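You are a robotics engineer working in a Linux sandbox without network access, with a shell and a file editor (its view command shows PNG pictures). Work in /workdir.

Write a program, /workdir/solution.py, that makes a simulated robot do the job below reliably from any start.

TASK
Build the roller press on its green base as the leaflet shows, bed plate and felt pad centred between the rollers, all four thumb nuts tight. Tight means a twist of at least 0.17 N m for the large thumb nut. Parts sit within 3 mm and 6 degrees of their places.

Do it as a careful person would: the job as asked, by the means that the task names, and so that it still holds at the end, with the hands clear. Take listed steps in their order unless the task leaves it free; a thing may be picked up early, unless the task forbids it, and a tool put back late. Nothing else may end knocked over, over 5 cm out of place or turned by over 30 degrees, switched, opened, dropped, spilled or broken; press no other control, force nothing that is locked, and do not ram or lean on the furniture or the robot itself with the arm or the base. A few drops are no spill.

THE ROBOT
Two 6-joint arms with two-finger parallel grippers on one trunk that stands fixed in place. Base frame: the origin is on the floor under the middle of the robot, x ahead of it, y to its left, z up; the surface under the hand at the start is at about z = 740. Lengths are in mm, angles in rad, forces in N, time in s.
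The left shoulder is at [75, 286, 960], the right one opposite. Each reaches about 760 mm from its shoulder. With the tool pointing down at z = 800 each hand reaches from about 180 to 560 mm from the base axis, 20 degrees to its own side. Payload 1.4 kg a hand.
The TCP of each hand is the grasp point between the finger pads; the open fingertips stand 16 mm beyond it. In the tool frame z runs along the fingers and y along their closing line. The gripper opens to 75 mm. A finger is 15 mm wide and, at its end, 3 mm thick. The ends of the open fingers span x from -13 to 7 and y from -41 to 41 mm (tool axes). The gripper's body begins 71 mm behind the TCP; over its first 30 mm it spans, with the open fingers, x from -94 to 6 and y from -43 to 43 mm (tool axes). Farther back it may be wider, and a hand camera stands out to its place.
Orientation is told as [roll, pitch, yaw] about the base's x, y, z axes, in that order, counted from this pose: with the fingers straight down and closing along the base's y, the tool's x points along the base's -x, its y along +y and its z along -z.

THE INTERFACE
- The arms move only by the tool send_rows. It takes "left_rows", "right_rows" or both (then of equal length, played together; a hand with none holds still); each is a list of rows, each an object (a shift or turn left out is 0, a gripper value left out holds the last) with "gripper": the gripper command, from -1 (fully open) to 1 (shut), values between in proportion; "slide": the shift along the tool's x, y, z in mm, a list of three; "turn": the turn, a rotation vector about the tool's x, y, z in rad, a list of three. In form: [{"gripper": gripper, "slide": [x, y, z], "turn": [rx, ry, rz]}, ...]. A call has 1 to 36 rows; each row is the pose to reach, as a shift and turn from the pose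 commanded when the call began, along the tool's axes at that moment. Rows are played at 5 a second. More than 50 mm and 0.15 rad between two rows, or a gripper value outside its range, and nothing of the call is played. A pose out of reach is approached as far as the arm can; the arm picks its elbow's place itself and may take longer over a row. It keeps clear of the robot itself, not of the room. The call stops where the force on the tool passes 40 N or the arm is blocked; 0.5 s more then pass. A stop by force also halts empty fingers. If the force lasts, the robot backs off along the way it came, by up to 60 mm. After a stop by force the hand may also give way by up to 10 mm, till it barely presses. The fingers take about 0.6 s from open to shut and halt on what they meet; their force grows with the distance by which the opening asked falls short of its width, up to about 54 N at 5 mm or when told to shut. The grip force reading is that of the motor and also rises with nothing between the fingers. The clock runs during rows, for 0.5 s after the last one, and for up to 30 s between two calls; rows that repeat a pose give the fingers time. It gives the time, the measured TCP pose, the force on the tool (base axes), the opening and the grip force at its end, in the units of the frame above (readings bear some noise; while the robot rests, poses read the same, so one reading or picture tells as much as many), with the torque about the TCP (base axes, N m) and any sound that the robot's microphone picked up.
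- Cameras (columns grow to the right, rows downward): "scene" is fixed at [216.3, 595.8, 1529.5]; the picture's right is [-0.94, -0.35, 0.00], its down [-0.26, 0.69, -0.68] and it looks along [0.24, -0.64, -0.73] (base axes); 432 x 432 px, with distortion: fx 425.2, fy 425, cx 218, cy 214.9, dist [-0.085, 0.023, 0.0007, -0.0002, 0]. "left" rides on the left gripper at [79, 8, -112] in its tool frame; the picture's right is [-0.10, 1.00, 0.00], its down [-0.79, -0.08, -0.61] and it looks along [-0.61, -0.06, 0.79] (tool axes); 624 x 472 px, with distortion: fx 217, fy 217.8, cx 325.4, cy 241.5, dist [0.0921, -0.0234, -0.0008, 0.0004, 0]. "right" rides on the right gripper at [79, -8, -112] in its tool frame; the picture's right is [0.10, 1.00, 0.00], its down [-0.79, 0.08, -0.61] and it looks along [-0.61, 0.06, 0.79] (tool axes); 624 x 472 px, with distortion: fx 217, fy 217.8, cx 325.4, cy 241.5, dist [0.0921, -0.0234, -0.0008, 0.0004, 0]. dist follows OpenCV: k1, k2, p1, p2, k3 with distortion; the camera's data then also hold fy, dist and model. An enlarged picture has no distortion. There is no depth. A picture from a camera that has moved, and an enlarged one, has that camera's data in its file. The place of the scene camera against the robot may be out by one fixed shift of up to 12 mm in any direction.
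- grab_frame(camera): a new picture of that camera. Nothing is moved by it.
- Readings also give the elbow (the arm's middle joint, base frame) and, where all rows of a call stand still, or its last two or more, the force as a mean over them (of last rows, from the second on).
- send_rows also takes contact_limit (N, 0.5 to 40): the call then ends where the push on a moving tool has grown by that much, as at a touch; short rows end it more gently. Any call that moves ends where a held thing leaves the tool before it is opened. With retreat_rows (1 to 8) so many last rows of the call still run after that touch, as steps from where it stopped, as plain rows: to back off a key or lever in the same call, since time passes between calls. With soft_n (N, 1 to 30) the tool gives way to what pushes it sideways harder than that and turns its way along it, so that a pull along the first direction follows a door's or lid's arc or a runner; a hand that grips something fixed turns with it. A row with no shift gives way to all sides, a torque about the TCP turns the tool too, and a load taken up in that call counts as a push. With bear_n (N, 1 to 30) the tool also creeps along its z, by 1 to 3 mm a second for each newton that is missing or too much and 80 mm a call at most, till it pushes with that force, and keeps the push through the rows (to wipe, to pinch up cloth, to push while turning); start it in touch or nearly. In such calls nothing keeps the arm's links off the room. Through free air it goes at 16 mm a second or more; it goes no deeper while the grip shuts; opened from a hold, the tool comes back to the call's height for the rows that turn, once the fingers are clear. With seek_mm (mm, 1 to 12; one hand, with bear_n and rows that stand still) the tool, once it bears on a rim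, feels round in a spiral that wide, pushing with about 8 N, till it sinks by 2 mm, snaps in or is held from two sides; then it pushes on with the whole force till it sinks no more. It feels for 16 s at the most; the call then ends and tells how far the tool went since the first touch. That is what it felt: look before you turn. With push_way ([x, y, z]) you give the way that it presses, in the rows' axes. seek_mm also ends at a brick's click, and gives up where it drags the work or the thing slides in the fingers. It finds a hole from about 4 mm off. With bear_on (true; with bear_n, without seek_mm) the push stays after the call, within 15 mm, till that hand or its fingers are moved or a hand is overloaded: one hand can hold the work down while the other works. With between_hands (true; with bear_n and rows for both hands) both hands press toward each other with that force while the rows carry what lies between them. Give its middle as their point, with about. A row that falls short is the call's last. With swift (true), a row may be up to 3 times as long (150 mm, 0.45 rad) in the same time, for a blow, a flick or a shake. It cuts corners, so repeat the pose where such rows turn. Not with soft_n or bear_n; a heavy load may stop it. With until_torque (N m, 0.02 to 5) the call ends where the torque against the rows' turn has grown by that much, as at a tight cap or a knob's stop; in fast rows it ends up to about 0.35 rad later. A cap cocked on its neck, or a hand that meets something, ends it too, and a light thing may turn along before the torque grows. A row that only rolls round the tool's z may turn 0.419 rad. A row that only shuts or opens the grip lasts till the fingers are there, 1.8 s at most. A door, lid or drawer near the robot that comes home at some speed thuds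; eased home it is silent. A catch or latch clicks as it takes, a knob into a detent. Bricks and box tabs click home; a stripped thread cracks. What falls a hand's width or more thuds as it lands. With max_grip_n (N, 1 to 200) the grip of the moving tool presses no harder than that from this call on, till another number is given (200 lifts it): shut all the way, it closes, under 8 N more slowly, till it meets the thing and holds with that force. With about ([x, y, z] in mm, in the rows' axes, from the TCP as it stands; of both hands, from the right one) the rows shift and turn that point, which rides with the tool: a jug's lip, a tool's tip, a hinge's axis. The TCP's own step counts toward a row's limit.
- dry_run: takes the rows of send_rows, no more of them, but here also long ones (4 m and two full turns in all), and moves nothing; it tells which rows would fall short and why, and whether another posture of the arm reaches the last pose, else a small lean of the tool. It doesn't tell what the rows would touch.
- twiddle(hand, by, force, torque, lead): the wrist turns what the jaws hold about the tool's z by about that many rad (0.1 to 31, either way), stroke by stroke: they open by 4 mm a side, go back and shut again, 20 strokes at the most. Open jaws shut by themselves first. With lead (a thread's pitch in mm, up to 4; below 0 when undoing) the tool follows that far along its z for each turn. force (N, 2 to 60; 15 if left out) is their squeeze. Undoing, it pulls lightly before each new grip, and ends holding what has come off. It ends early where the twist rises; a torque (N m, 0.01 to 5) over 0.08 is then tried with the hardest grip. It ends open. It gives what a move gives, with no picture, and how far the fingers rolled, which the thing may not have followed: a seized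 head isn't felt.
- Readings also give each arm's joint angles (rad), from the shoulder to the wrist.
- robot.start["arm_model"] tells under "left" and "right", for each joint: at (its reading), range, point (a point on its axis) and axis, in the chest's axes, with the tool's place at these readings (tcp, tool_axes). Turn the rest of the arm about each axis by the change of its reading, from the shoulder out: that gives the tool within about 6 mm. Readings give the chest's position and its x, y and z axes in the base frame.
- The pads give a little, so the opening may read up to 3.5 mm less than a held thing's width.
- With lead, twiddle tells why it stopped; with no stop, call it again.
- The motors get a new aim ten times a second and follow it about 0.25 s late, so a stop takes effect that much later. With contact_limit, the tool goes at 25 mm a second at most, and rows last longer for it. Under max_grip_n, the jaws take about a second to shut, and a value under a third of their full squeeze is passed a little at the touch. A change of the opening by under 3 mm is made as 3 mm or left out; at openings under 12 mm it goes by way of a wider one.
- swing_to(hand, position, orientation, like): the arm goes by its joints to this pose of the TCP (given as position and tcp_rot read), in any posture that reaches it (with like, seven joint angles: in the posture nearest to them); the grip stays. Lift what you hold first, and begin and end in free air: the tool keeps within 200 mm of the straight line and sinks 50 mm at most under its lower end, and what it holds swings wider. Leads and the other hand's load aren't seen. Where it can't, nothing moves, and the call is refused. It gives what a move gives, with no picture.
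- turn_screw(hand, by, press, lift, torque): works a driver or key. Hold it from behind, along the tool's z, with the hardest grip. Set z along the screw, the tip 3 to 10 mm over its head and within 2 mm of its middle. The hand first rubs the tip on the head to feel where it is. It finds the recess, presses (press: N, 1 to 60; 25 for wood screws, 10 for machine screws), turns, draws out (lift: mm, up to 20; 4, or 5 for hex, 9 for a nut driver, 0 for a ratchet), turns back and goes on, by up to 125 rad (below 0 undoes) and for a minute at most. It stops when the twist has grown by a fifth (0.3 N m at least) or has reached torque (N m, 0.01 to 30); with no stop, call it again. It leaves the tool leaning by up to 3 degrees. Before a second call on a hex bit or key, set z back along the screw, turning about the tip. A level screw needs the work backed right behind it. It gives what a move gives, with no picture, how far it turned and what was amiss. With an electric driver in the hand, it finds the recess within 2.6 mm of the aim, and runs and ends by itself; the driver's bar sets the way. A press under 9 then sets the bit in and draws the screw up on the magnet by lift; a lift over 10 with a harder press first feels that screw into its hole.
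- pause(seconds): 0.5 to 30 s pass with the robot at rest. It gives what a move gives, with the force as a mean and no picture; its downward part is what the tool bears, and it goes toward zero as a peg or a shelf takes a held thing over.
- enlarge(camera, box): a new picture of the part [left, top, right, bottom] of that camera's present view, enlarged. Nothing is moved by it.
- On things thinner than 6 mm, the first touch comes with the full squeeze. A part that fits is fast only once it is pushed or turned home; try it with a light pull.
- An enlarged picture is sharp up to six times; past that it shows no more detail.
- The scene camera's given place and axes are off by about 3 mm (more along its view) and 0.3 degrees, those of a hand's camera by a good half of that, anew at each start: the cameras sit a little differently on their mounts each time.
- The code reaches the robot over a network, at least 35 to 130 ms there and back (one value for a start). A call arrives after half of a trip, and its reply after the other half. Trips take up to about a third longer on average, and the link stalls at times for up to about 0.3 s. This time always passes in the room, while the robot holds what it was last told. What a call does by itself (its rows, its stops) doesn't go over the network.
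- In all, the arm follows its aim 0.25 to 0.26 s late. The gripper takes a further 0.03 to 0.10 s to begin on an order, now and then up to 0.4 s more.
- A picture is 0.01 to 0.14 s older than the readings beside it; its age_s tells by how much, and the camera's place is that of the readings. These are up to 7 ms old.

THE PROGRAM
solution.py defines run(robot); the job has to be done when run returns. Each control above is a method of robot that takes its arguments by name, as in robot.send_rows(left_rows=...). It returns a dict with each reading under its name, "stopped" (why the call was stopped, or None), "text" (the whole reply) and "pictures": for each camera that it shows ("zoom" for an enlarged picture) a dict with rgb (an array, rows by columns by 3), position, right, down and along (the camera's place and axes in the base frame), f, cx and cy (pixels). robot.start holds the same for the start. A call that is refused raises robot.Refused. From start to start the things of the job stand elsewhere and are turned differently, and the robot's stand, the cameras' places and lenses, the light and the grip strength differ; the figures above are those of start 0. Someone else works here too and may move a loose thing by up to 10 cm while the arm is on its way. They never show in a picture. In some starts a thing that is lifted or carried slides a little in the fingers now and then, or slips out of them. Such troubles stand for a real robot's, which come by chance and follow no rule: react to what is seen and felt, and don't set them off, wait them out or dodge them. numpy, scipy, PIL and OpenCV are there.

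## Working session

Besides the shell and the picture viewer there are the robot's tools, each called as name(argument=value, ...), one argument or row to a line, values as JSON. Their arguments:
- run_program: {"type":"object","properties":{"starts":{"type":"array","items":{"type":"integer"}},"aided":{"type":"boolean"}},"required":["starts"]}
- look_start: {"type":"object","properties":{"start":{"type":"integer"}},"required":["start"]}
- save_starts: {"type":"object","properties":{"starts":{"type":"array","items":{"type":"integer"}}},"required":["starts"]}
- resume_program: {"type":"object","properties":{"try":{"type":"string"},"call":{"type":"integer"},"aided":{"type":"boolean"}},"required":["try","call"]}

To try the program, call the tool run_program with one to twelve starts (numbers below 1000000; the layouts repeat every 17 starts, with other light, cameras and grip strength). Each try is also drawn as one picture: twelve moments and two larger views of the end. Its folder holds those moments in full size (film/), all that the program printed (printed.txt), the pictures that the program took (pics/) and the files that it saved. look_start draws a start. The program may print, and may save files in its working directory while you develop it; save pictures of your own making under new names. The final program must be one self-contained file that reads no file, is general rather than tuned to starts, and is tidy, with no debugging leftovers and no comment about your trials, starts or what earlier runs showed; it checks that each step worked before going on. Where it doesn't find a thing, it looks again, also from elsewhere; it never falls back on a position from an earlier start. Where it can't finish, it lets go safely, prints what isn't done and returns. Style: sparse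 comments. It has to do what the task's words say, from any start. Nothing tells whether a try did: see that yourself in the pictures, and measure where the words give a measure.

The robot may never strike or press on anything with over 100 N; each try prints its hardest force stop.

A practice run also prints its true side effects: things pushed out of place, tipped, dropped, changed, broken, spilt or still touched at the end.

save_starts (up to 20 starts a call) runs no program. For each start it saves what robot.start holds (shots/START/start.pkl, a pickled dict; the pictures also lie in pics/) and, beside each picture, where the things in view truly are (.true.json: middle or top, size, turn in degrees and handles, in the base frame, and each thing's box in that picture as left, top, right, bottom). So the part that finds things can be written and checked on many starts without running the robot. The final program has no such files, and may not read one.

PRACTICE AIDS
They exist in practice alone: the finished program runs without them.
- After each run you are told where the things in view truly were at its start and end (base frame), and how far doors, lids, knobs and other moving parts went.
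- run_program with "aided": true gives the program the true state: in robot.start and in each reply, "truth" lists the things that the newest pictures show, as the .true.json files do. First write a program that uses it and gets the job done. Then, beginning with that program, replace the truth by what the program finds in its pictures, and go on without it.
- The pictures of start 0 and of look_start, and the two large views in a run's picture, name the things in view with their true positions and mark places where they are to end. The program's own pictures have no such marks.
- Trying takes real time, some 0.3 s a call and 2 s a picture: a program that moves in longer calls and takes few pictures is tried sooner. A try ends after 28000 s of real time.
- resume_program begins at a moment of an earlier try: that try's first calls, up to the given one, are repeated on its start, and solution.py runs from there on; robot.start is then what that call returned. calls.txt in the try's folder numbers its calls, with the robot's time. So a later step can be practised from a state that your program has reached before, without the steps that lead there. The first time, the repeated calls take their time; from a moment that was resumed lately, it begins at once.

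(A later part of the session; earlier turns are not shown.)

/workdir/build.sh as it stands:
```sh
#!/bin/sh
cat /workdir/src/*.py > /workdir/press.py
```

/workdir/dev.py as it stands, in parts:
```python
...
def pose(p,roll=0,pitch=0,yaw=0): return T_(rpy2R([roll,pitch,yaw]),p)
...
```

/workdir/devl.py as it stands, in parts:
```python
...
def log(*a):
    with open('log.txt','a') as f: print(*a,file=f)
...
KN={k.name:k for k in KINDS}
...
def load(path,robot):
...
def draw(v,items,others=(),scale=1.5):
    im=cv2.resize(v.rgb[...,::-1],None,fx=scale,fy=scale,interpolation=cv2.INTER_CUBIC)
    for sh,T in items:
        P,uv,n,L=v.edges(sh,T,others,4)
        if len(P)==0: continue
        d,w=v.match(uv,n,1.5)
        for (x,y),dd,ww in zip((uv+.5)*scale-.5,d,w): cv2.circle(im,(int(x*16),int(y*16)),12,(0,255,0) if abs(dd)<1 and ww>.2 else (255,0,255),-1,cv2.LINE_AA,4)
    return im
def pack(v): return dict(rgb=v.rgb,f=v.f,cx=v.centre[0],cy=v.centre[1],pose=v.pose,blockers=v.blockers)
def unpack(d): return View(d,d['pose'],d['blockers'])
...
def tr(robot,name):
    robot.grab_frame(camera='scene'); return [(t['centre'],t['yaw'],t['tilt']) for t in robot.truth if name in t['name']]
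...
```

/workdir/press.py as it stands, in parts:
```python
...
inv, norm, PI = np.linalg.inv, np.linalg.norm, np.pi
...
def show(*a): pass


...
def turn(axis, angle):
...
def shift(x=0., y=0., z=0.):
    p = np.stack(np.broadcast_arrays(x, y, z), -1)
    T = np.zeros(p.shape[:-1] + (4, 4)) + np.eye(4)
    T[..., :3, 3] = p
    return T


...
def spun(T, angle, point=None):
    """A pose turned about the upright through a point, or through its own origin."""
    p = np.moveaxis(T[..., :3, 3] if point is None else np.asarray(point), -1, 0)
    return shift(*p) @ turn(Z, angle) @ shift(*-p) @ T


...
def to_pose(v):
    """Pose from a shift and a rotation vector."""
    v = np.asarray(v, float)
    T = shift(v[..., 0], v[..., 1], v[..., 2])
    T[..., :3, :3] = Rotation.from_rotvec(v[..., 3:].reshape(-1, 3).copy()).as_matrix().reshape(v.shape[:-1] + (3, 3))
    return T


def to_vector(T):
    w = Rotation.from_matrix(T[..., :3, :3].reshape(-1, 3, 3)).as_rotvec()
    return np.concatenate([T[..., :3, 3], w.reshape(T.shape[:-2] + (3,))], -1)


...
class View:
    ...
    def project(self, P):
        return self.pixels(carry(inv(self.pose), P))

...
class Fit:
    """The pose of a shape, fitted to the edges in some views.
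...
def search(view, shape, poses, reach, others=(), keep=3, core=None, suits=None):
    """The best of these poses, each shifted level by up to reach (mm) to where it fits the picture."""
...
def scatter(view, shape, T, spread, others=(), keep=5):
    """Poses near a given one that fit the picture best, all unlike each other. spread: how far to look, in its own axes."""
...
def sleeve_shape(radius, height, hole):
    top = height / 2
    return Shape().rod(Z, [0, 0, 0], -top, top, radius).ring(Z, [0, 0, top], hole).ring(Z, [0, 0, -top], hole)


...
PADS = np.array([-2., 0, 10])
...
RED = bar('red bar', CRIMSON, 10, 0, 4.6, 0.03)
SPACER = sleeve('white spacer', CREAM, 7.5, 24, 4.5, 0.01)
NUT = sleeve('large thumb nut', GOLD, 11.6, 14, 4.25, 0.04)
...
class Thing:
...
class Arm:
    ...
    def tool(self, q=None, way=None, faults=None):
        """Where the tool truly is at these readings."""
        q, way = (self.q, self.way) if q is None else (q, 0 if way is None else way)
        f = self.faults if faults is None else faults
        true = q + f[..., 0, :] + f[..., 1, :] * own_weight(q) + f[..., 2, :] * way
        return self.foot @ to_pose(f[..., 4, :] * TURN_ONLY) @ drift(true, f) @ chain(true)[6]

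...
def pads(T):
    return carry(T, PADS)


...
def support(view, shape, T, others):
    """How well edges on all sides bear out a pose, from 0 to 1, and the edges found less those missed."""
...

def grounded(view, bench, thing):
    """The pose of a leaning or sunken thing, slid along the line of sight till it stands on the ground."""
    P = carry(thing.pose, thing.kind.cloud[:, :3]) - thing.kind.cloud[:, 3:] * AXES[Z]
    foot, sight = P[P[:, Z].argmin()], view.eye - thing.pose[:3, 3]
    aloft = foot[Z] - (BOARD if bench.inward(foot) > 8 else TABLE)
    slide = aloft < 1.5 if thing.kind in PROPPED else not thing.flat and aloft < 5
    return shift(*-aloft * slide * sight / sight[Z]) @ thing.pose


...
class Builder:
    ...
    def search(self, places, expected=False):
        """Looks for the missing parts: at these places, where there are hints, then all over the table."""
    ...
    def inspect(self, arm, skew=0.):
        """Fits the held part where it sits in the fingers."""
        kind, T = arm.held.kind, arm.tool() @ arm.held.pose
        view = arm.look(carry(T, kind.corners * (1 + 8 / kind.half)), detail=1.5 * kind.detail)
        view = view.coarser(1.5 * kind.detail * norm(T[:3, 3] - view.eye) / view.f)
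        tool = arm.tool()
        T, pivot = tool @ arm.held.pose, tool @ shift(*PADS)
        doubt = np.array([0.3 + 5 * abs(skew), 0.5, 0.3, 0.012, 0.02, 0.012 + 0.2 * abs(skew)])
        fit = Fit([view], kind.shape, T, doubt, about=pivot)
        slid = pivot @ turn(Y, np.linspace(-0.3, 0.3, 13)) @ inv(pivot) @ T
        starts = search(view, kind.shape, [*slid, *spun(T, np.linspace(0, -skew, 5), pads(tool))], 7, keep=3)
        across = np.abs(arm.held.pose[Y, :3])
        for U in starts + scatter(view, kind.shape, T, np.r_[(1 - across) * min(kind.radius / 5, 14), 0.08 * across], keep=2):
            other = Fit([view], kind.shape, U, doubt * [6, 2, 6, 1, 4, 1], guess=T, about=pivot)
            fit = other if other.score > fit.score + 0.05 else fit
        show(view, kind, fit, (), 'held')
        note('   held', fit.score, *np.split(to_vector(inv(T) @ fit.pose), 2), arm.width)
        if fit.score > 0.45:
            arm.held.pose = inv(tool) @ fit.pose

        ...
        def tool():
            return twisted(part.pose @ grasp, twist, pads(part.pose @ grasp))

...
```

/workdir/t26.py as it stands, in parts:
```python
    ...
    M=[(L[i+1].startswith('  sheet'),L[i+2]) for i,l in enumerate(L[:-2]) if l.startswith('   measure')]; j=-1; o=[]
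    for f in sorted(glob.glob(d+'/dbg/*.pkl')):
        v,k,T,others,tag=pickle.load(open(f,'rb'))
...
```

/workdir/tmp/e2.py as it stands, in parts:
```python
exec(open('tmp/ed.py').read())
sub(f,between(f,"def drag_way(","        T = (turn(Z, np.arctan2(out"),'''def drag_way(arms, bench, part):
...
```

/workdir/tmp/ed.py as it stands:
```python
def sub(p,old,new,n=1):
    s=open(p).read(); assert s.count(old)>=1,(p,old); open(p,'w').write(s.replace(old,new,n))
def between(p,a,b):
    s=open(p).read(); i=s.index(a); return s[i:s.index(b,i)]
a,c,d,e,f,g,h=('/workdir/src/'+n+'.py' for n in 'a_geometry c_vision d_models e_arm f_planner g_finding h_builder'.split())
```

```bash
cd /workdir && n=$(grep -n "spacer does not go" runs/045_start11/log.txt | head -1 | cut -d: -f1); awk -v n=$n 'NR>n-150 && NR<n+260' runs/045_start11/log.txt | grep -v "  align\|  step" | cut -c1-130 | awk '/STEP deliver white/{c++} c>0' | head -150
```

```text
STEP deliver white spacer 1041.1
 plan 7.13 [ 268.5 -229.4  761.2] l w15/39 30°/1.07>30°/1.51 d0
   refit 0.9 0.83 [ 0.8  2.4 -0.2] [ 0.004  0.001 -0.042]
   gripped 12.9 52.7 [ 1.1  0.  -1.3] [-0.009  0.01   0.004]
   held 0.83 [ 0.   0.3 -0.1] [ 0.002 -0.003 -0.   ] 12.9
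   held 0.85 [ 0.017  0.113 -0.059] [ 0.     0.001 -0.   ] 12.9
   base 0.73 [ 0.2 -0.3 -0.9] [-0.002 -0.001  0.002]
     TRUTH aligned [ 27.  44. 135.] 66.0 1
   entered 1.32 -0.38 [0.1 0.4]
   WIGGLED -10.68 [0.077 0.027]
   seated 1.27 [-0.264  0.069] [  3.  20.  20. -19.   9.   6.]
     TRUTH released [26. 43. 58.] 65.0 0
   base 0.75 [ 1.3 -1.  -0.4] [-0.002 -0.001  0.004]
   measure 0.71 0.74 23.84 [0.113 0.239 0.177] [ 0.001  0.002 -0.   ]
CHECKPOINT s6 call 536
STEP deliver white spacer 1110.7
 plan 7.59 [ 275.7 -261.4  761.2] l w15/39 40°/1.14>40°/1.89 d0
   refit 0.92 0.84 [ 1.1  2.8 -0.4] [ 0.002 -0.003 -0.044]
   gripped 12.9 53.2 [-0.2  0.1 -1.2] [-0.009  0.005  0.003]
   held 0.82 [-0.1  0.4 -0.2] [ 0.002 -0.    -0.   ] 12.9
   held 0.69 [-1.2  0.5  1.2] [ 0.001  0.202 -0.001] 12.9
   base 0.62 [-0.4 -0.3 -0.4] [-0.002  0.001  0.002]
     TRUTH aligned [-26.  45. 134.] 270.0 13
     TRUTH aligned [26. 43. 58.] 65.0 0
   entered 1.9 1.8 [ 1.  -1.2]
   WIGGLED -3.67 [ 5.1 -4.5]
   WIGGLED again 51.4 58.06 [ 8.4 -3. ]
   held 0.69 [-0.092  0.091  0.018] [ 0.001  0.015 -0.   ] 12.9
   base 0.65 [ 0.1  0.  -0.9] [ 0.002 -0.     0.001]
     TRUTH aligned [-25.  47. 135.] 245.0 12
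     TRUTH aligned [26. 43. 58.] 65.0 0
   entered 1.52 2.54 [ 3.9 -0.2]
   WIGGLED -3.74 [ 6.1 -3.4]
   WIGGLED again 51.4 58.89 [ 8.4 -2.4]
   held 0.61 [-0.1 -0.5  0.1] [-0.004  0.01   0.001] 12.9
   base 0.68 [ 0.1 -0.1 -0.7] [ 0.003 -0.     0.002]
     TRUTH aligned [-25.  43. 132.] 245.0 11
     TRUTH aligned [26. 43. 58.] 65.0 0
   entered 1.52 1.87 [-1.6 -0.5]
   WIGGLED -0.02 [ 4.8 -4.4]
   held 0.74 [-0.1  0.4  0. ] [ 0.004  0.01  -0.   ] 12.9
   base 0.68 [ 0.1 -0.3 -1. ] [0.003 0.    0.002]
     TRUTH aligned [-28.  46. 133.] 248.0 13
     TRUTH aligned [26. 43. 58.] 65.0 0
   entered 0.53 2.55 [2.4 1.9]
   WIGGLED -0.76 [ 5.  -0.7]
   held 0.67 [-0.  -0.4 -0.1] [-0.003 -0.     0.   ] 12.9
   base 0.67 [-0.4  0.1 -0.8] [0.002 0.    0.   ]
     TRUTH aligned [-22.  45. 134.] 243.0 12
     TRUTH aligned [26. 43. 58.] 65.0 0
   entered 1.72 1.96 [ 0.4 -3.4]
   WIGGLED -3.17 [ 3.  -6.4]
   WIGGLED again 51.4 58.99 [ 8.1 -3.7]
   held 0.71 [-0.2  0.8  0.1] [ 0.001  0.008 -0.   ] 12.9
   base 0.67 [ 0.5 -0.1 -1. ] [ 0.001 -0.     0.002]
     TRUTH aligned [-26.  50. 133.] 247.0 14
     TRUTH aligned [26. 43. 58.] 65.0 0
   entered 1.47 -3.33 [ 5.8 -0.3]
   WIGGLED -8.64 [ 7.2 -3.7]
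   WIGGLED again 31.4 41.17 [10.1 -2.5]
   held 0.6 [-0.  -0.6 -0.1] [-0.005  0.001  0.001] 12.9
   base 0.7 [-0.  -0.3 -0.7] [0.002 0.001 0.002]
     TRUTH aligned [-25.  41. 134.] 245.0 12
     TRUTH aligned [26. 42. 58.] 65.0 0
   entered 1.68 1.24 [-4.1 -0.3]
   WIGGLED 2.4 [ 2.5 -4.3]
 TROUBLE the white spacer does not go to its seat
STEP deliver white spacer 1293.2
  swing left False [ 1.2  6.4  2.6 -2.5  1.7 -0.2]
 plan 5.02 [397.6 240.3 761. ] l w15/39 10°/1.50>10°/1.34 d3
   refit 0.87 0.8 [-0.1 -6.2  0.2] [ 0.002  0.001 -0.043]
   gripped 13.7 53.2 [-1.   1.6 -0.3] [ 0.001 -0.007 -0.003]
   held 0.95 [-0.1  0.3  0. ] [ 0.004  0.007 -0.001] 13.7
   held 0.86 [-0.024  0.106 -0.023] [ 0.001 -0.001 -0.   ] 13.7
   base 0.78 [-0.6 -0.3  0. ] [ 0.001 -0.001  0.001]
     TRUTH aligned [-26.  43. 135.] 261.0 0
     TRUTH aligned [26. 43. 58.] 65.0 0
   entered 1.25 -8.85 [0.8 1.1]
   seated 0.94 [0.1 0.5] [ -4.  22.  13. -15. -14.  -6.]
     TRUTH released [-27.  42.  58.] 262.0 0
     TRUTH released [26. 43. 58.] 65.0 0
   base 0.8 [ 0.1 -0.4  0.1] [ 0.001 -0.002  0.   ]
   measure 0.81 0.65 20.87 [0.3 0.2 0.1] [-0.002  0.001 -0.   ]
CHECKPOINT s7 call 656
STEP deliver white spacer 1351.0
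 plan 4.14 [ 450.4 -253.5  761.1] r w15/39 20°/1.60>20°/1.19 d0
  swing right False [-1.3  0.3  1.3  2.4  0.1  0.7]
   refit 0.93 0.89 [-0.7 -2.3  0.1] [-0.001 -0.    -0.   ]
   gripped 12.9 52.5 [0.058 0.04  0.258] [0.    0.002 0.005]
   held 0.85 [ 0.7  0.3 -1.1] [ 0.004  0.002 -0.   ] 12.9
   held 0.95 [-0.067  0.001 -0.048] [-0.001  0.     0.   ] 12.9
   base 0.8 [-0.247 -0.147 -0.238] [ 0.001  0.001 -0.002]
     TRUTH aligned [-27.  42.  58.] 262.0 0
     TRUTH aligned [26. 43. 58.] 65.0 0
     TRUTH aligned [ 25. -41. 135.] 52.0 0
   entered 1.37 -7.55 [1.3 1.1]
   seated 1.96 [1.5 0.1] [ -2.  22.  14. -16. -16.  -2.]
     TRUTH released [-27.  42.  58.] 262.0 0
     TRUTH released [26. 43. 58.] 65.0 0
     TRUTH released [ 26. -42.  58.] 53.0 0
   base 0.78 [-0.4 -0.6 -1.4] [ 0.003 -0.    -0.002]
   measure 0.94 0.88 33.0 [ 0.1 -0.4  0.3] [ 0.002  0.001 -0.   ]
CHECKPOINT s8 call 678
STEP deliver white spacer 1386.8
 plan 5.49 [ 404.2 -243.8  761.1] r w15/39 40°/2.07>40°/0.99 d0
   refit 0.89 0.8 [-2.9 -3.2  0.1] [0.    0.003 0.001]
   gripped 13.7 53.0 [0.4 1.6 0.4] [ 0.004 -0.001 -0.005]
   held 0.93 [ 1.   0.2 -0.8] [ 0.     0.005 -0.   ] 13.7
   held 0.94 [ 0.116  0.063 -0.028] [-0.004 -0.009 -0.   ] 13.7
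   base 0.83 [-0.3  0.3 -0.8] [ 0.001  0.001 -0.002]
     TRUTH aligned [-27.  42.  58.] 262.0 0
     TRUTH aligned [26. 43. 58.] 65.0 0
     TRUTH aligned [-27. -42. 133.] 19.0 0
     TRUTH aligned [ 26. -42.  58.] 53.0 0
   entered 1.17 -6.99 [-0.2  0.9]
   WIGGLED again 19.4 47.01 [1.  0.3]
   held 0.98 [ 0.101  0.03  -0.018] [-0.001 -0.013 -0.   ] 13.3
   base 0.82 [-0.9  0.1 -1.6] [ 0.004  0.001 -0.003]
     TRUTH aligned [-27.  42.  58.] 262.0 0
     TRUTH aligned [26. 43. 58.] 65.0 0
     TRUTH aligned [-25. -40. 134.] 17.0 1
     TRUTH aligned [ 26. -42.  58.] 53.0 0
   entered 1.61 0.71 [-1.3  0.4]
   WIGGLED 0.33 [-2.6 -1. ]
   held 0.97 [-1.4  0.1 -0.6] [0.001 0.102 0.   ] 13.3
   base 0.8 [-0.4  0.7 -1.8] [ 0.004  0.001 -0.001]
  STOPPED a pose was out of reach [ 1.1  1.2  0.5  1.5  0.7 -1.6] ['right hand out of reach, approached as far as the arm can: row
     TRUTH aligned [-27.  42.  58.] 262.0 0
     TRUTH aligned [26. 43. 58.] 65.0 0
     TRUTH aligned [-27. -48. 136.] 11.0 7
     TRUTH aligned [ 26. -42.  58.] 53.0 0
   entered 2.28 2.13 [ 1.2 -1.4]
   WIGGLED 0.19 [ 1.8 -2.5]
   held 0.98 [-0.08  -0.004 -0.003] [0.001 0.004 0.   ] 13.3
   base 0.8 [-0.4 -3.6 -2.2] [ 0.004  0.    -0.004]
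     TRUTH aligned [-27.  42.  58.] 262.0 0
     TRUTH aligned [26. 43. 58.] 65.0 0
     TRUTH aligned [-29. -43. 133.] 12.0 8
     TRUTH aligned [ 26. -42.  58.] 53.0 0
   entered 3.33 0.36 [-2.  -3.1]
   WIGGLED -0.31 [-5.2 -5.7]
   held 0.95 [ 0.055 -0.012 -0.022] [ 0.001  0.004 -0.   ] 13.3
   base 0.8 [-0.4 -4.9 -2. ] [ 0.003 -0.    -0.004]
     TRUTH aligned [-27.  42.  58.] 262.0 0
     TRUTH aligned [26. 43. 58.] 65.0 0
     TRUTH aligned [-30. -45. 139.] 11.0 8
     TRUTH aligned [ 26. -42.  58.] 53.0 0
   entered 9.48 0.23 [ 2.6 -3.8]
   WIGGLED -3.51 [-2.1  0.2]
   WIGGLED again 51.4 55.99 [0.1 1.1]
```

```bash
cd /workdir && cat > t32.py <<'E'
from devl import *
import glob,re
for d in sorted(glob.glob('runs/'+sys.argv[1])):
    L=open(d+'/log.txt').read().splitlines()
    H=[i for i,l in enumerate(L) if l.startswith('   held')]; j=-1
    for f in sorted(glob.glob(d+'/dbg/*.pkl')):
        v,k,T,others,tag=pickle.load(open(f,'rb'))
        if tag!='held': continue
        j+=1; l=L[H[j]]; e=np.array(' '.join(re.findall(r'\[(.*?)\]',l)).split(),float); kind=KN[k]
        if norm(e[:3])<2.2 and norm(e[3:])<.04: continue
        view=unpack(v); T0=T@inv(to_pose(e)); tool=v['blockers'][0][1]
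        f0=Fit([view],kind.shape,T0,np.array([.3,.5,.3,.012,.02,.012]),about=tool@shift(*PADS))
        nxt=[x for x in L[H[j]+1:H[j]+40]]; tr=[]
        for x in nxt:
            if x.startswith(('   entered','STEP','   refit')): break
            if 'TRUTH aligned' in x and float(x.split(']')[0].split()[-1])>100: tr.append(x[19:].replace('  ',' '))
        print(d[5:],f[-7:-4],k[:8],'%.2f>%s'%(f0.score,l.split()[1]),'sup %.2f>%.2f'%tuple(support(view,kind.shape,U,())[0] for U in (f0.pose,T)),round(f0.count),e[:3].round(1),e[3:].round(2),tr[:1])
E
python t32.py '04[45]_*'
```

```text
044_start0 021 black sa 0.75>0.91 sup 0.57>0.87 138 [-0.1  0.8 -0.4] [0.05 0.   0.01] []
044_start0 040 drive ro 0.20>0.82 sup 0.15>0.77 225 [ 1.7 -0.3  5.7] [-0.    0.    0.01] []
044_start0 046 press be 0.31>0.61 sup 0.22>0.40 159 [ 5.6 -1.6  2. ] [ 0.08 -0.02 -0.01] []
044_start0 047 press be 0.69>0.74 sup 0.59>0.62 160 [ 3.5  0.8 -0.7] [ 0.01 -0.   -0.  ] []
044_start0 091 white sp 0.68>0.77 sup 0.55>0.72 44 [-0.7 -0.1 -0.5] [ 0.    0.08 -0.  ] ['[-27. -42. 133.] -61.0 4']
044_start0 160 large th 0.88>0.94 sup 0.83>0.90 40 [-0.3 -0.1  0.5] [-0.    0.04  0.  ] ['[ 26. 42. 107.] 11.0 0']
044_start12 053 press be 0.69>0.73 sup 0.49>0.36 152 [ 4.1 -2.3  2.3] [ 0.06 -0.02 -0.02] []
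044_start12 076 white sp 0.52>0.95 sup 0.15>0.89 46 [ 0.5  0.1 -0.1] [ 0.   0.1 -0. ] ['[ 26.2 43.5 137. ] -78.0 6']
044_start12 084 white sp 0.56>0.77 sup 0.51>0.54 49 [-0.4  0.5 -0.7] [ 0.    0.08 -0.  ] ['[-24.8 46.6 134. ] 108.0 4']
044_start12 096 white sp 0.49>0.75 sup 0.31>0.53 51 [-0.9  0.1 -0.1] [-0.    0.08 -0.  ] ['[-27.7 42.5 134. ] 129.0 4']
044_start12 125 white sp 0.01>0.96 sup 0.01>0.94 28 [-0.8 -2.8  0. ] [-0.    0.   -0.01] []
044_start12 168 red bar 0.45>0.81 sup 0.32>0.74 109 [-3.  -0.3 -0.9] [-0.   -0.02  0.  ] ['[ -1.8 43. 129. ] 0.0 2']
044_start12 173 red bar 0.78>0.83 sup 0.70>0.74 104 [ 1.6  0.4 -2. ] [-0.    0.03  0.  ] ['[ -3.7 42.9 128. ] 0.0 1']
044_start12 183 red bar 0.39>0.47 sup 0.28>0.33 109 [-0.6 -0.1 -3.4] [0.   0.05 0.  ] ['[ 0.3 42. 102. ] 0.0 8']
044_start12 198 red bar 0.67>0.89 sup 0.58>0.84 105 [ 2.2 -0.1 -0.6] [-0.    0.01 -0.  ] ['[ 0.3 42. 101. ] 0.0 8']
044_start12 199 red bar 0.74>0.81 sup 0.64>0.78 103 [-1.8  0.4  1.5] [-0.    0.02 -0.  ] ['[ 0.3 42. 101. ] 0.0 8']
044_start14 013 large th 0.03>0.57 sup 0.01>0.47 49 [-1.9  0.2 -1.9] [ 0.    0.02 -0.  ] []
044_start14 019 black sa 0.43>0.89 sup 0.30>0.82 206 [ 1.5 -0.1 -4.3] [-0.   -0.12  0.  ] ['[ 0.8 43. 141. ] 179.0 1']
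044_start14 040 press be 0.63>0.64 sup 0.46>0.30 158 [ 3.9 -2.   4. ] [ 0.08 -0.06 -0.  ] []
044_start14 041 press be 0.65>0.76 sup 0.47>0.37 157 [ 1.2  2.7 -4.3] [0.01 0.04 0.03] []
044_start14 051 hard fel 0.80>0.92 sup 0.57>0.71 157 [-1.7 -0.1  1.9] [-0.01  0.01 -0.  ] []
044_start14 068 white sp 0.93>1.0 sup 0.90>1.00 46 [-1.4 -0.1  0.8] [0.   0.09 0.  ] ['[ 26.7 41.5 138. ] -52.0 6']
044_start14 087 white sp 0.66>0.92 sup 0.45>0.87 51 [-2.7  0.   0.4] [0.   0.09 0.  ] ['[-26.8 -43.5 134. ] 237.0 4']
044_start14 104 brass sa 0.70>0.8 sup 0.47>0.70 143 [ 1.9 -0.  -0.4] [0.   0.   0.07] []
044_start15 013 black sa 0.91>0.91 sup 0.81>0.81 118 [-0.5 -1.4  0.1] [-0.   -0.   -0.07] []
044_start15 028 press be 0.28>0.88 sup 0.18>0.50 149 [0.6 0.6 1.8] [ 0.06  0.   -0.01] []
044_start16 026 black sa 0.88>0.96 sup 0.78>0.87 127 [ 1.7  0.2 -2.6] [-0.    0.06  0.  ] ['[ -0. -40. 144.] 179.0 4']
044_start16 028 black sa 0.32>0.93 sup 0.32>0.84 136 [-2.4  0.2  4. ] [-0.   -0.03  0.  ] ['[ -2. -40. 137.] 178.0 1']
044_start16 041 press be 0.10>0.21 sup 0.09>0.14 149 [ 0.6  0.3 -5.5] [ 0.06  0.24 -0.09] []
044_start16 042 press be 0.06>0.21 sup 0.04>0.14 150 [-2.4 -0.9 -8.6] [0.   0.29 0.01] []
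044_start16 044 press be 0.09>0.26 sup 0.07>0.18 148 [-1.7 -1.4  1. ] [0.01 0.06 0.01] []
044_start16 046 press be 0.12>0.26 sup 0.10>0.17 149 [-1.9 -1.5  1.3] [-0.    0.06  0.02] []
044_start16 048 press be 0.15>0.28 sup 0.11>0.19 148 [-1.5 -1.3  1. ] [0.   0.06 0.01] []
044_start16 050 press be 0.13>0.28 sup 0.10>0.19 148 [-2.4 -1.3  1.2] [-0.    0.06  0.01] []
044_start16 164 large th 0.76>0.89 sup 0.68>0.80 50 [ 1.  -0.  -0.8] [ 0.  -0.1 -0. ] ['[ 26. -42. 107.] 85.0 0']
044_start16 166 large th 0.78>0.87 sup 0.74>0.81 49 [ 0.1  0.2 -0.1] [-0.   -0.04 -0.  ] ['[ 26. -42. 107.] 85.0 0']
044_start2 012 large th 0.64>0.69 sup 0.53>0.55 47 [ 0.  -0.  -0.3] [0.   0.05 0.  ] []
044_start2 039 press be 0.47>0.83 sup 0.32>0.47 151 [ 5.8 -0.1  1. ] [ 0.07 -0.01 -0.01] []
044_start2 095 plain st 0.54>0.63 sup 0.42>0.56 137 [-1.9 -0.2  1.7] [ 0.   -0.03 -0.  ] ['[ 0. -2. 103.] 0.0 7']
044_start4 090 plain st 0.79>0.79 sup 0.72>0.72 144 [ 0.1  0.  -0.6] [-0.    0.06  0.  ] ['[ 0.3  1. 102. ] 0.0 7']
044_start7 013 black sa 0.93>0.93 sup 0.88>0.88 202 [ 0.5  0.1 -0.8] [ 0.01 -0.06 -0.01] ['[ -0.7 -42. 139. ] -1.0 2']
044_start7 024 press be 0.91>0.82 sup 0.86>0.44 149 [ 3.3 -0.6  0.4] [ 0.01 -0.01 -0.01] []
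044_start7 065 white sp 0.64>0.77 sup 0.58>0.64 47 [-1.2  0.3  0.4] [ 0.    0.06 -0.  ] ['[ 25.3 -39.4 135. ] -88.0 6']
044_start7 075 white sp 0.75>0.87 sup 0.70>0.60 48 [-1.6  0.5  0.5] [ 0.    0.08 -0.  ] ['[-26.7 -37.5 135. ] 229.0 6']
044_start7 127 red bar 0.53>0.95 sup 0.40>0.92 133 [2.7 0.5 0.4] [-0.   -0.01  0.  ] ['[ -0.7 -41. 129. ] -1.0 1']
044_start9 107 red bar 0.61>0.79 sup 0.50>0.63 81 [-0.2  0.2 -1.5] [-0.    0.05  0.  ] ['[ 1.7 42. 127. ] 0.0 1']
044_start9 112 red bar 0.87>0.94 sup 0.82>0.94 161 [-2.7  0.   0.3] [ 0.   -0.    0.02] ['[ 0.2 -43. 125. ] -1.0 2']
045_start11 019 black sa 0.52>0.9 sup 0.39>0.85 129 [ 3.6 -0.3  1. ] [-0.01 -0.11 -0.02] ['[ -3. 45. 135.] 181.0 1']
045_start11 030 black sa 0.98>0.98 sup 0.93>0.92 202 [ 0.1  0.2 -2.6] [-0.02 -0.    0.  ] []
045_start11 072 white sp 0.60>0.69 sup 0.47>0.46 50 [-1.2  0.5  1.2] [ 0.   0.2 -0. ] ['[-26. 45. 134.] 270.0 13']
045_start11 104 white sp 0.91>0.97 sup 0.82>0.91 45 [-1.4  0.1 -0.6] [0.  0.1 0. ] ['[-27. -48. 136.] 11.0 7']
045_start11 112 white sp 0.77>0.9 sup 0.67>0.74 39 [-0.5 -0.   0.7] [0.   0.08 0.  ] ['[-30. -43. 134.] 10.0 5']
045_start11 144 red bar 0.62>0.8 sup 0.53>0.72 93 [-2.7  0.3  0.8] [ 0.   -0.02 -0.  ] ['[ -1. 43. 128.] 180.0 1']
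```

```bash
cd /workdir && cat > t33.py <<'E'
from devl import *
import glob,collections
R=collections.defaultdict(list)
V=[(7.5,24,4.5),(7.3,24,4.5),(7.7,24,4.5),(7.5,23.5,4.5),(7.5,24.5,4.5),(7.5,24,4.3),(7.5,24,4.7),(7.15,24,4.5),(7.3,23.5,4.5),(7.3,24,4.7),(7.5,23,4.5)]
ims=[]
for f in sorted(glob.glob('runs/04[45]_*/dbg/*.pkl')):
    v,k,T,others,tag=pickle.load(open(f,'rb'))
    if KN[k] is SPACER:
        view=unpack(v); row=[]
        for d in V:
            sh=sleeve_shape(*d); fit=Fit([view],sh,T,[.5,.5,.5,.01,.01,.01],others,(3,2,1.5,1.2)); row.append(support(view,sh,fit.pose,others)[0])
        R[k,tag].append(row)
print(V)
for k,r in R.items(): print(k,len(r),np.mean(r,0))
for f in '044_start0/dbg/091 044_start12/dbg/076 044_start14/dbg/068 044_start14/dbg/087 044_start7/dbg/065 044_start7/dbg/075 045_start11/dbg/072 045_start11/dbg/104'.split():
    v,k,T,others,tag=pickle.load(open(f'runs/{f}.pkl','rb')); view=unpack(v); c=view.project(T[:3,3]).astype(int)
    a=cv2.resize(view.rgb[...,::-1],None,fx=3,fy=3,interpolation=cv2.INTER_CUBIC); b=draw(view,[(SPACER.shape,T)],(),3)
    ims.append(np.vstack([cv2.getRectSubPix(np.ascontiguousarray(x),(220,300),(float(3*c[0]),float(3*c[1]))) for x in (a,b)]))
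cv2.imwrite('tmp/m.png',np.hstack(ims))
E
python t33.py
```

```text
[(7.5, 24, 4.5), (7.3, 24, 4.5), (7.7, 24, 4.5), (7.5, 23.5, 4.5), (7.5, 24.5, 4.5), (7.5, 24, 4.3), (7.5, 24, 4.7), (7.15, 24, 4.5), (7.3, 23.5, 4.5), (7.3, 24, 4.7), (7.5, 23, 4.5)]
('white spacer', 'refit') 57 [0.795 0.615 0.734 0.768 0.753 0.814 0.699 0.486 0.565 0.561 0.719]
('white spacer', 'held') 145 [0.777 0.67  0.677 0.729 0.74  0.791 0.636 0.557 0.581 0.589 0.677]
('white spacer', 'verify') 48 [0.761 0.604 0.792 0.745 0.758 0.765 0.736 0.494 0.593 0.574 0.715]
```

View /workdir/tmp/m.png

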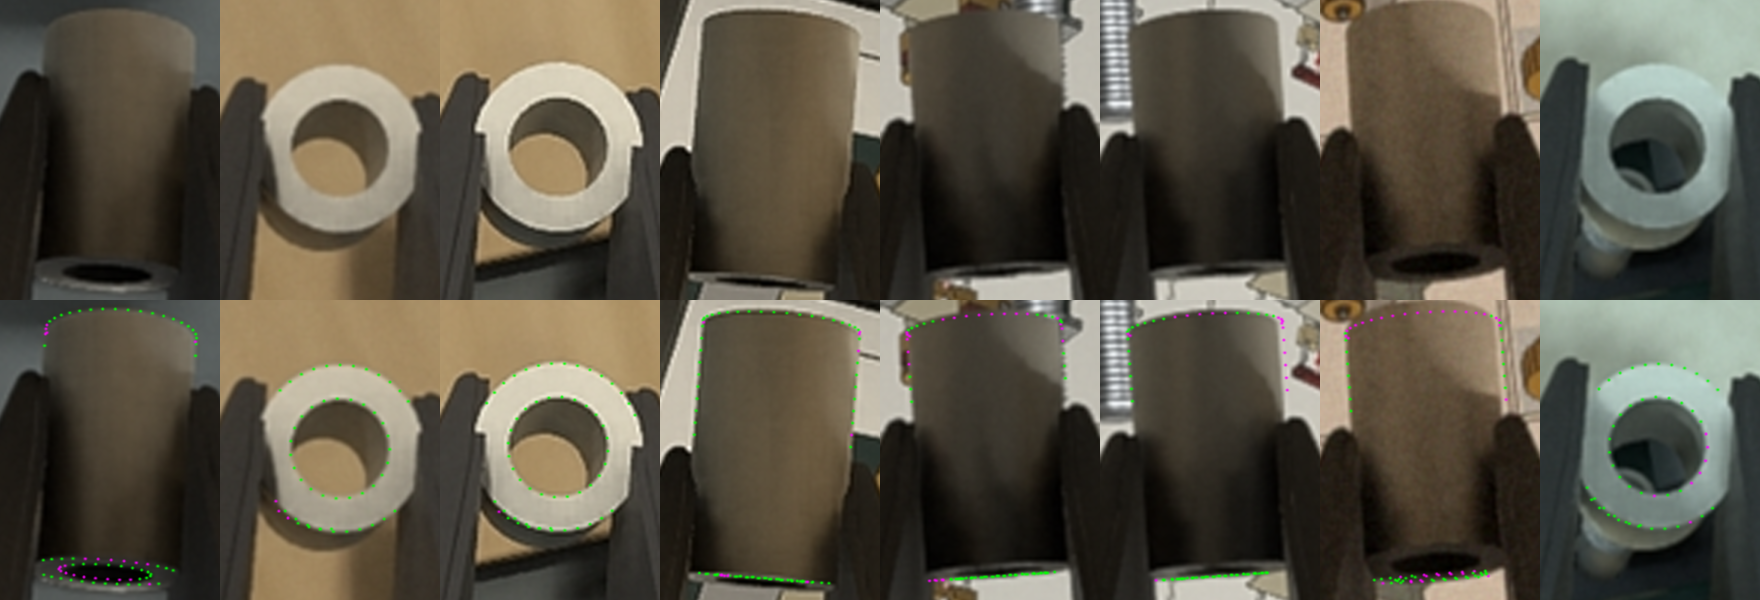

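```bash
cd /workdir && python - <<'E'
exec(open('tmp/ed.py').read())
sub(d,"7.5, 24, 4.5, 0.01","7.5, 24, 4.35, 0.01")
sub(h,between(h,"        tool = arm.tool()\n        T, pivot = tool","        show(view, kind, fit, (), 'held')"),'''        tool = arm.tool()
        T = tool @ arm.held.pose
        fit = held_fit(view, arm.held, tool, skew)
''')
sub(g,"def grounded(",'''def held_fit(view, held, tool, skew):
    """Fits a part in the fingers; that it has slid or turned there is believed only on good evidence."""
    kind, T, pivot, across = held.kind, tool @ held.pose, tool @ shift(*PADS), np.abs(held.pose[Y, :3])
    doubt = np.array([0.3 + 5 * abs(skew), 0.5, 0.3, 0.012, 0.02, 0.012 + 0.2 * abs(skew)])
    slid = pivot @ turn(Y, np.linspace(-0.3, 0.3, 13)) @ inv(pivot) @ T
    starts = [T] + search(view, kind.shape, [*slid, *spun(T, np.linspace(0, -skew, 5), pads(tool))], 7, keep=3)
    starts += scatter(view, kind.shape, T, np.r_[(1 - across) * min(kind.radius / 5, 14), 0.08 * across], keep=2)
    fits = [Fit([view], kind.shape, U, doubt * [6, 2, 6, 1, 4, 1], guess=T, about=pivot) for U in starts]
    fit = Fit([view], kind.shape, T, doubt, about=pivot)
    gains = [f.score - fit.score - min(2.5 * norm(to_vector(inv(fit.pose) @ f.pose)[3:] * across), 0.25) for f in fits]
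    return fits[np.argmax(gains)] if max(gains) > 0.07 else fit


def grounded(''')
E
./build.sh; cat > t32.py <<'E'
from devl import *
import glob,re
for d in sorted(glob.glob('runs/'+sys.argv[1])):
    L=open(d+'/log.txt').read().splitlines()
    H=[i for i,l in enumerate(L) if l.startswith('   held')]; j=-1
    for f in sorted(glob.glob(d+'/dbg/*.pkl')):
        v,k,T,others,tag=pickle.load(open(f,'rb'))
        if tag!='held': continue
        j+=1; l=L[H[j]]; e=np.array(' '.join(re.findall(r'\[(.*?)\]',l)).split(),float); kind=KN[k]
        view=unpack(v); T0=T@inv(to_pose(e)); tool=v['blockers'][0][1]
        f0=held_fit(view,Thing(kind,inv(tool)@T0),tool,0.); e2=to_vector(inv(T0)@f0.pose)
        big=lambda e: norm(e[:3])>2.2 or norm(e[3:])>.04
        if big(e) or big(e2): print(d[9:],f[-7:-4],k[:5],l.split()[1],e[:3].round(1),e[3:].round(2),'> %.2f'%f0.score,*((e2[:3].round(1),e2[3:].round(2)) if big(e2) else ()))
E
python t32.py '04[45]_*' | sed 's/  */ /g'
```

```text
start0 021 black 0.91 [-0.1 0.8 -0.4] [0.05 0. 0.01] > 0.75
start0 040 drive 0.82 [ 1.7 -0.3 5.7] [-0. 0. 0.01] > 0.82 [ 1.7 -0.3 5.7] [-0. 0. 0.01]
start0 046 press 0.61 [ 5.6 -1.6 2. ] [ 0.08 -0.02 -0.01] > 0.81 [ 7.7 -0.6 1.9] [ 0.07 -0.02 -0.01]
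start0 047 press 0.74 [ 3.5 0.8 -0.7] [ 0.01 -0. -0. ] > 0.94 [ 2.6 0.8 -0.4] [ 0.01 -0. -0. ]
start0 091 white 0.77 [-0.7 -0.1 -0.5] [ 0. 0.08 -0. ] > 0.66
start0 160 large 0.94 [-0.3 -0.1 0.5] [-0. 0.04 0. ] > 0.88
start11 036 press 0.86 [0.3 1.7 1.3] [ 0.01 -0.02 0.02] > 0.81 [-0.1 1.6 1.6] [ 0.01 -0.02 0.02]
start12 053 press 0.73 [ 4.1 -2.3 2.3] [ 0.06 -0.02 -0.02] > 0.91 [1.2 0.9 2.9] [ 0.06 -0.02 0.02]
start12 054 press 0.7 [ 0.1 0.3 -0.3] [0. 0. 0.] > 0.88 [-1.9 3.8 0.1] [0.01 0. 0.05]
start12 076 white 0.95 [ 0.5 0.1 -0.1] [ 0. 0.1 -0. ] > 0.84
start12 084 white 0.77 [-0.4 0.5 -0.7] [ 0. 0.08 -0. ] > 0.56
start12 096 white 0.75 [-0.9 0.1 -0.1] [-0. 0.08 -0. ] > 0.74 [-0.9 0.1 -0.1] [-0. 0.08 -0. ]
start12 125 white 0.96 [-0.8 -2.8 0. ] [-0. 0. -0.01] > 0.96 [-0.8 -2.8 0. ] [-0. 0. -0.01]
start12 168 red b 0.81 [-3. -0.3 -0.9] [-0. -0.02 0. ] > 0.84 [-3.1 -0.3 -0.8] [-0. -0.02 0. ]
start12 173 red b 0.83 [ 1.6 0.4 -2. ] [-0. 0.03 0. ] > 0.78
start12 183 red b 0.47 [-0.6 -0.1 -3.4] [0. 0.05 0. ] > 0.39
start12 198 red b 0.89 [ 2.2 -0.1 -0.6] [-0. 0.01 -0. ] > 0.82 [ 2.4 -0.1 -0.8] [-0. 0.01 -0. ]
start12 199 red b 0.81 [-1.8 0.4 1.5] [-0. 0.02 -0. ] > 0.74
start14 013 large 0.57 [-1.9 0.2 -1.9] [ 0. 0.02 -0. ] > 0.57 [-1.9 0.2 -1.9] [ 0. 0.02 -0. ]
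start14 019 black 0.89 [ 1.5 -0.1 -4.3] [-0. -0.12 0. ] > 0.89 [ 1.5 -0.1 -4.3] [-0. -0.12 0. ]
start14 040 press 0.64 [ 3.9 -2. 4. ] [ 0.08 -0.06 -0. ] > 0.63 [ 0. -0.7 0.9] [ 0.08 -0.02 -0. ]
start14 041 press 0.76 [ 1.2 2.7 -4.3] [0.01 0.04 0.03] > 0.91 [-2.2 4. -3.5] [0.02 0.04 0.05]
start14 051 hard 0.92 [-1.7 -0.1 1.9] [-0.01 0.01 -0. ] > 0.92 [-1.7 -0.1 1.9] [-0.01 0.01 -0.01]
start14 068 white 1.0 [-1.4 -0.1 0.8] [0. 0.09 0. ] > 0.93
start14 087 white 0.92 [-2.7 0. 0.4] [0. 0.09 0. ] > 0.66
start14 104 brass 0.8 [ 1.9 -0. -0.4] [0. 0. 0.07] > 0.70 [ 1.1 1.8 -0.2] [-0. 0. 0.06]
start15 013 black 0.91 [-0.5 -1.4 0.1] [-0. -0. -0.07] > 0.91 [-0.5 -1.4 0.1] [-0. -0. -0.07]
start15 028 press 0.88 [0.6 0.6 1.8] [ 0.06 0. -0.01] > 0.95 [-2.9 0. 2.3] [ 0.06 0. -0. ]
start15 029 press 0.86 [ 0. -0.2 0. ] [ 0. -0. -0.] > 0.92 [-3. -0.7 0.5] [0. 0. 0.]
start16 026 black 0.96 [ 1.7 0.2 -2.6] [-0. 0.06 0. ] > 0.88
start16 028 black 0.93 [-2.4 0.2 4. ] [-0. -0.03 0. ] > 0.93 [-2.4 0.2 4. ] [-0. -0.03 0. ]
start16 041 press 0.21 [ 0.6 0.3 -5.5] [ 0.06 0.24 -0.09] > 0.10
start16 042 press 0.21 [-2.4 -0.9 -8.6] [0. 0.29 0.01] > 0.06
start16 044 press 0.26 [-1.7 -1.4 1. ] [0.01 0.06 0.01] > 0.27 [-3.9 0.2 -8.2] [ 0. 0. -0.]
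start16 046 press 0.26 [-1.9 -1.5 1.3] [-0. 0.06 0.02] > 0.12
start16 048 press 0.28 [-1.5 -1.3 1. ] [0. 0.06 0.01] > 0.28 [-5.2 -0.1 -7.8] [0. 0. 0.]
start16 050 press 0.28 [-2.4 -1.3 1.2] [-0. 0.06 0.01] > 0.13
start16 164 large 0.89 [ 1. -0. -0.8] [ 0. -0.1 -0. ] > 0.76
start16 166 large 0.87 [ 0.1 0.2 -0.1] [-0. -0.04 -0. ] > 0.78
start2 012 large 0.69 [ 0. -0. -0.3] [0. 0.05 0. ] > 0.64
start2 039 press 0.83 [ 5.8 -0.1 1. ] [ 0.07 -0.01 -0.01] > 0.86 [ 3.8 -0.1 1.3] [ 0.07 -0.01 -0. ]
start2 095 plain 0.63 [-1.9 -0.2 1.7] [ 0. -0.03 -0. ] > 0.54
start4 035 press 0.96 [-0.4 -0.1 0.1] [0. 0.01 0. ] > 0.98 [-1.6 -0.2 1.6] [0. 0. 0.]
start4 090 plain 0.79 [ 0.1 0. -0.6] [-0. 0.06 0. ] > 0.79 [ 0.1 0. -0.6] [-0. 0.05 0. ]
start7 013 black 0.93 [ 0.5 0.1 -0.8] [ 0.01 -0.06 -0.01] > 0.93 [ 0.5 0.1 -0.8] [ 0.01 -0.06 -0.01]
start7 024 press 0.82 [ 3.3 -0.6 0.4] [ 0.01 -0.01 -0.01] > 0.91
start7 065 white 0.77 [-1.2 0.3 0.4] [ 0. 0.06 -0. ] > 0.63
start7 075 white 0.87 [-1.6 0.5 0.5] [ 0. 0.08 -0. ] > 0.75
start7 127 red b 0.95 [2.7 0.5 0.4] [-0. -0.01 0. ] > 0.95 [2.7 0.5 0.4] [-0. -0.01 0. ]
start8 024 press 0.82 [0.1 1.1 0.9] [ 0. -0. 0.] > 0.89 [-3.5 0.5 1.4] [ 0. -0. 0.01]
start8 025 press 0.81 [ 0. 0. -0.1] [-0. -0. -0.] > 0.89 [-3.3 -0.6 0.4] [-0. 0. 0.]
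start8 027 press 0.84 [ 0.1 0. -0.3] [ 0. 0.01 -0. ] > 0.88 [-3.1 -0.6 0.2] [0. 0.01 0. ]
start8 029 press 0.83 [ 0. 0. -0.4] [ 0. 0.01 -0. ] > 0.87 [-3.8 -0.7 0.1] [0. 0.01 0. ]
start8 031 press 0.83 [ 0.1 -0. -0.2] [-0. 0. -0.] > 0.85 [-3.3 -0.6 0.2] [0. 0.01 0. ]
start8 033 press 0.81 [-0. 0. -0.5] [-0. 0.01 -0. ] > 0.88 [-4.2 -0.8 0. ] [-0. 0.02 0. ]
start9 107 red b 0.79 [-0.2 0.2 -1.5] [-0. 0.05 0. ] > 0.79 [-0.2 0.2 -1.5] [-0. 0.05 0. ]
start9 112 red b 0.94 [-2.7 0. 0.3] [ 0. -0. 0.02] > 0.87
start11 019 black 0.9 [ 3.6 -0.3 1. ] [-0.01 -0.11 -0.02] > 0.90 [ 3.6 -0.3 1. ] [-0.01 -0.11 -0.02]
start11 030 black 0.98 [ 0.1 0.2 -2.6] [-0.02 -0. 0. ] > 0.98 [ 0.1 0.2 -2.6] [-0.02 -0. 0. ]
start11 072 white 0.69 [-1.2 0.5 1.2] [ 0. 0.2 -0. ] > 0.61
start11 104 white 0.97 [-1.4 0.1 -0.6] [0. 0.1 0. ] > 0.93
start11 112 white 0.9 [-0.5 -0. 0.7] [0. 0.08 0. ] > 0.77
start11 144 red b 0.8 [-2.7 0.3 0.8] [ 0. -0.02 -0. ] > 0.80 [-2.7 0.3 0.8] [ 0. -0.02 -0. ]
```

```bash
cd /workdir && ls && cat full.py && wc -l src/*.py press.py && cat build.sh
```

```text
__pycache__
build.sh
c1.py
c2.py
c3.py
c4.py
c5.py
c6.py
d1.py
d2.py
d3.py
d4.py
d5.py
d6.py
data.py
dev.py
devl.py
full.py
g1.py
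g2.py
kin.py
kin2.py
lg
lq
mont.py
nuts.py
off.py
pics
plot.py
press.py
r1.py
res.py
rs
runs
s1.py
s10.py
s2.py
s3.py
s4.py
s5.py
s6.py
s7.py
s8.py
s9.py
shapefit.py
shots
solution.py
src
st.py
start0
t1.py
t10.py
t11.py
t12.py
t13.py
t14.py
t15.py
t16.py
t17.py
t18.py
t19.py
t2.py
t20.py
t21.py
t22.py
t23.py
t24.py
t25.py
t26.py
t27.py
t28.py
t29.py
t3.py
t30.py
t31.py
t32.py
t33.py
t4.py
t5.py
t6.py
t7.py
t8.py
t9.py
tmp
v1.py
vis.py
x1.py
x2.py
import sys; sys.path.insert(0,'/workdir')
from devl import *
@guarded
def run(robot):
    robot=Counter(robot); b=Builder(robot)
    try:
        b.prepare(); report(robot,b); save('p',robot,b)
        b.build(); log('DONE',b.arms[0].reply['clock'])
    except Trouble as t: log('GAVE UP',t)
    b.withdraw(); final(robot,b)
   219 src/a_geometry.py
    55 src/b_kinematics.py
   212 src/c_vision.py
   272 src/d_models.py
   348 src/e_arm.py
   346 src/f_planner.py
   210 src/g_finding.py
   696 src/h_builder.py
  2358 press.py
  4716 total
#!/bin/sh
cat /workdir/src/*.py > /workdir/press.py
```

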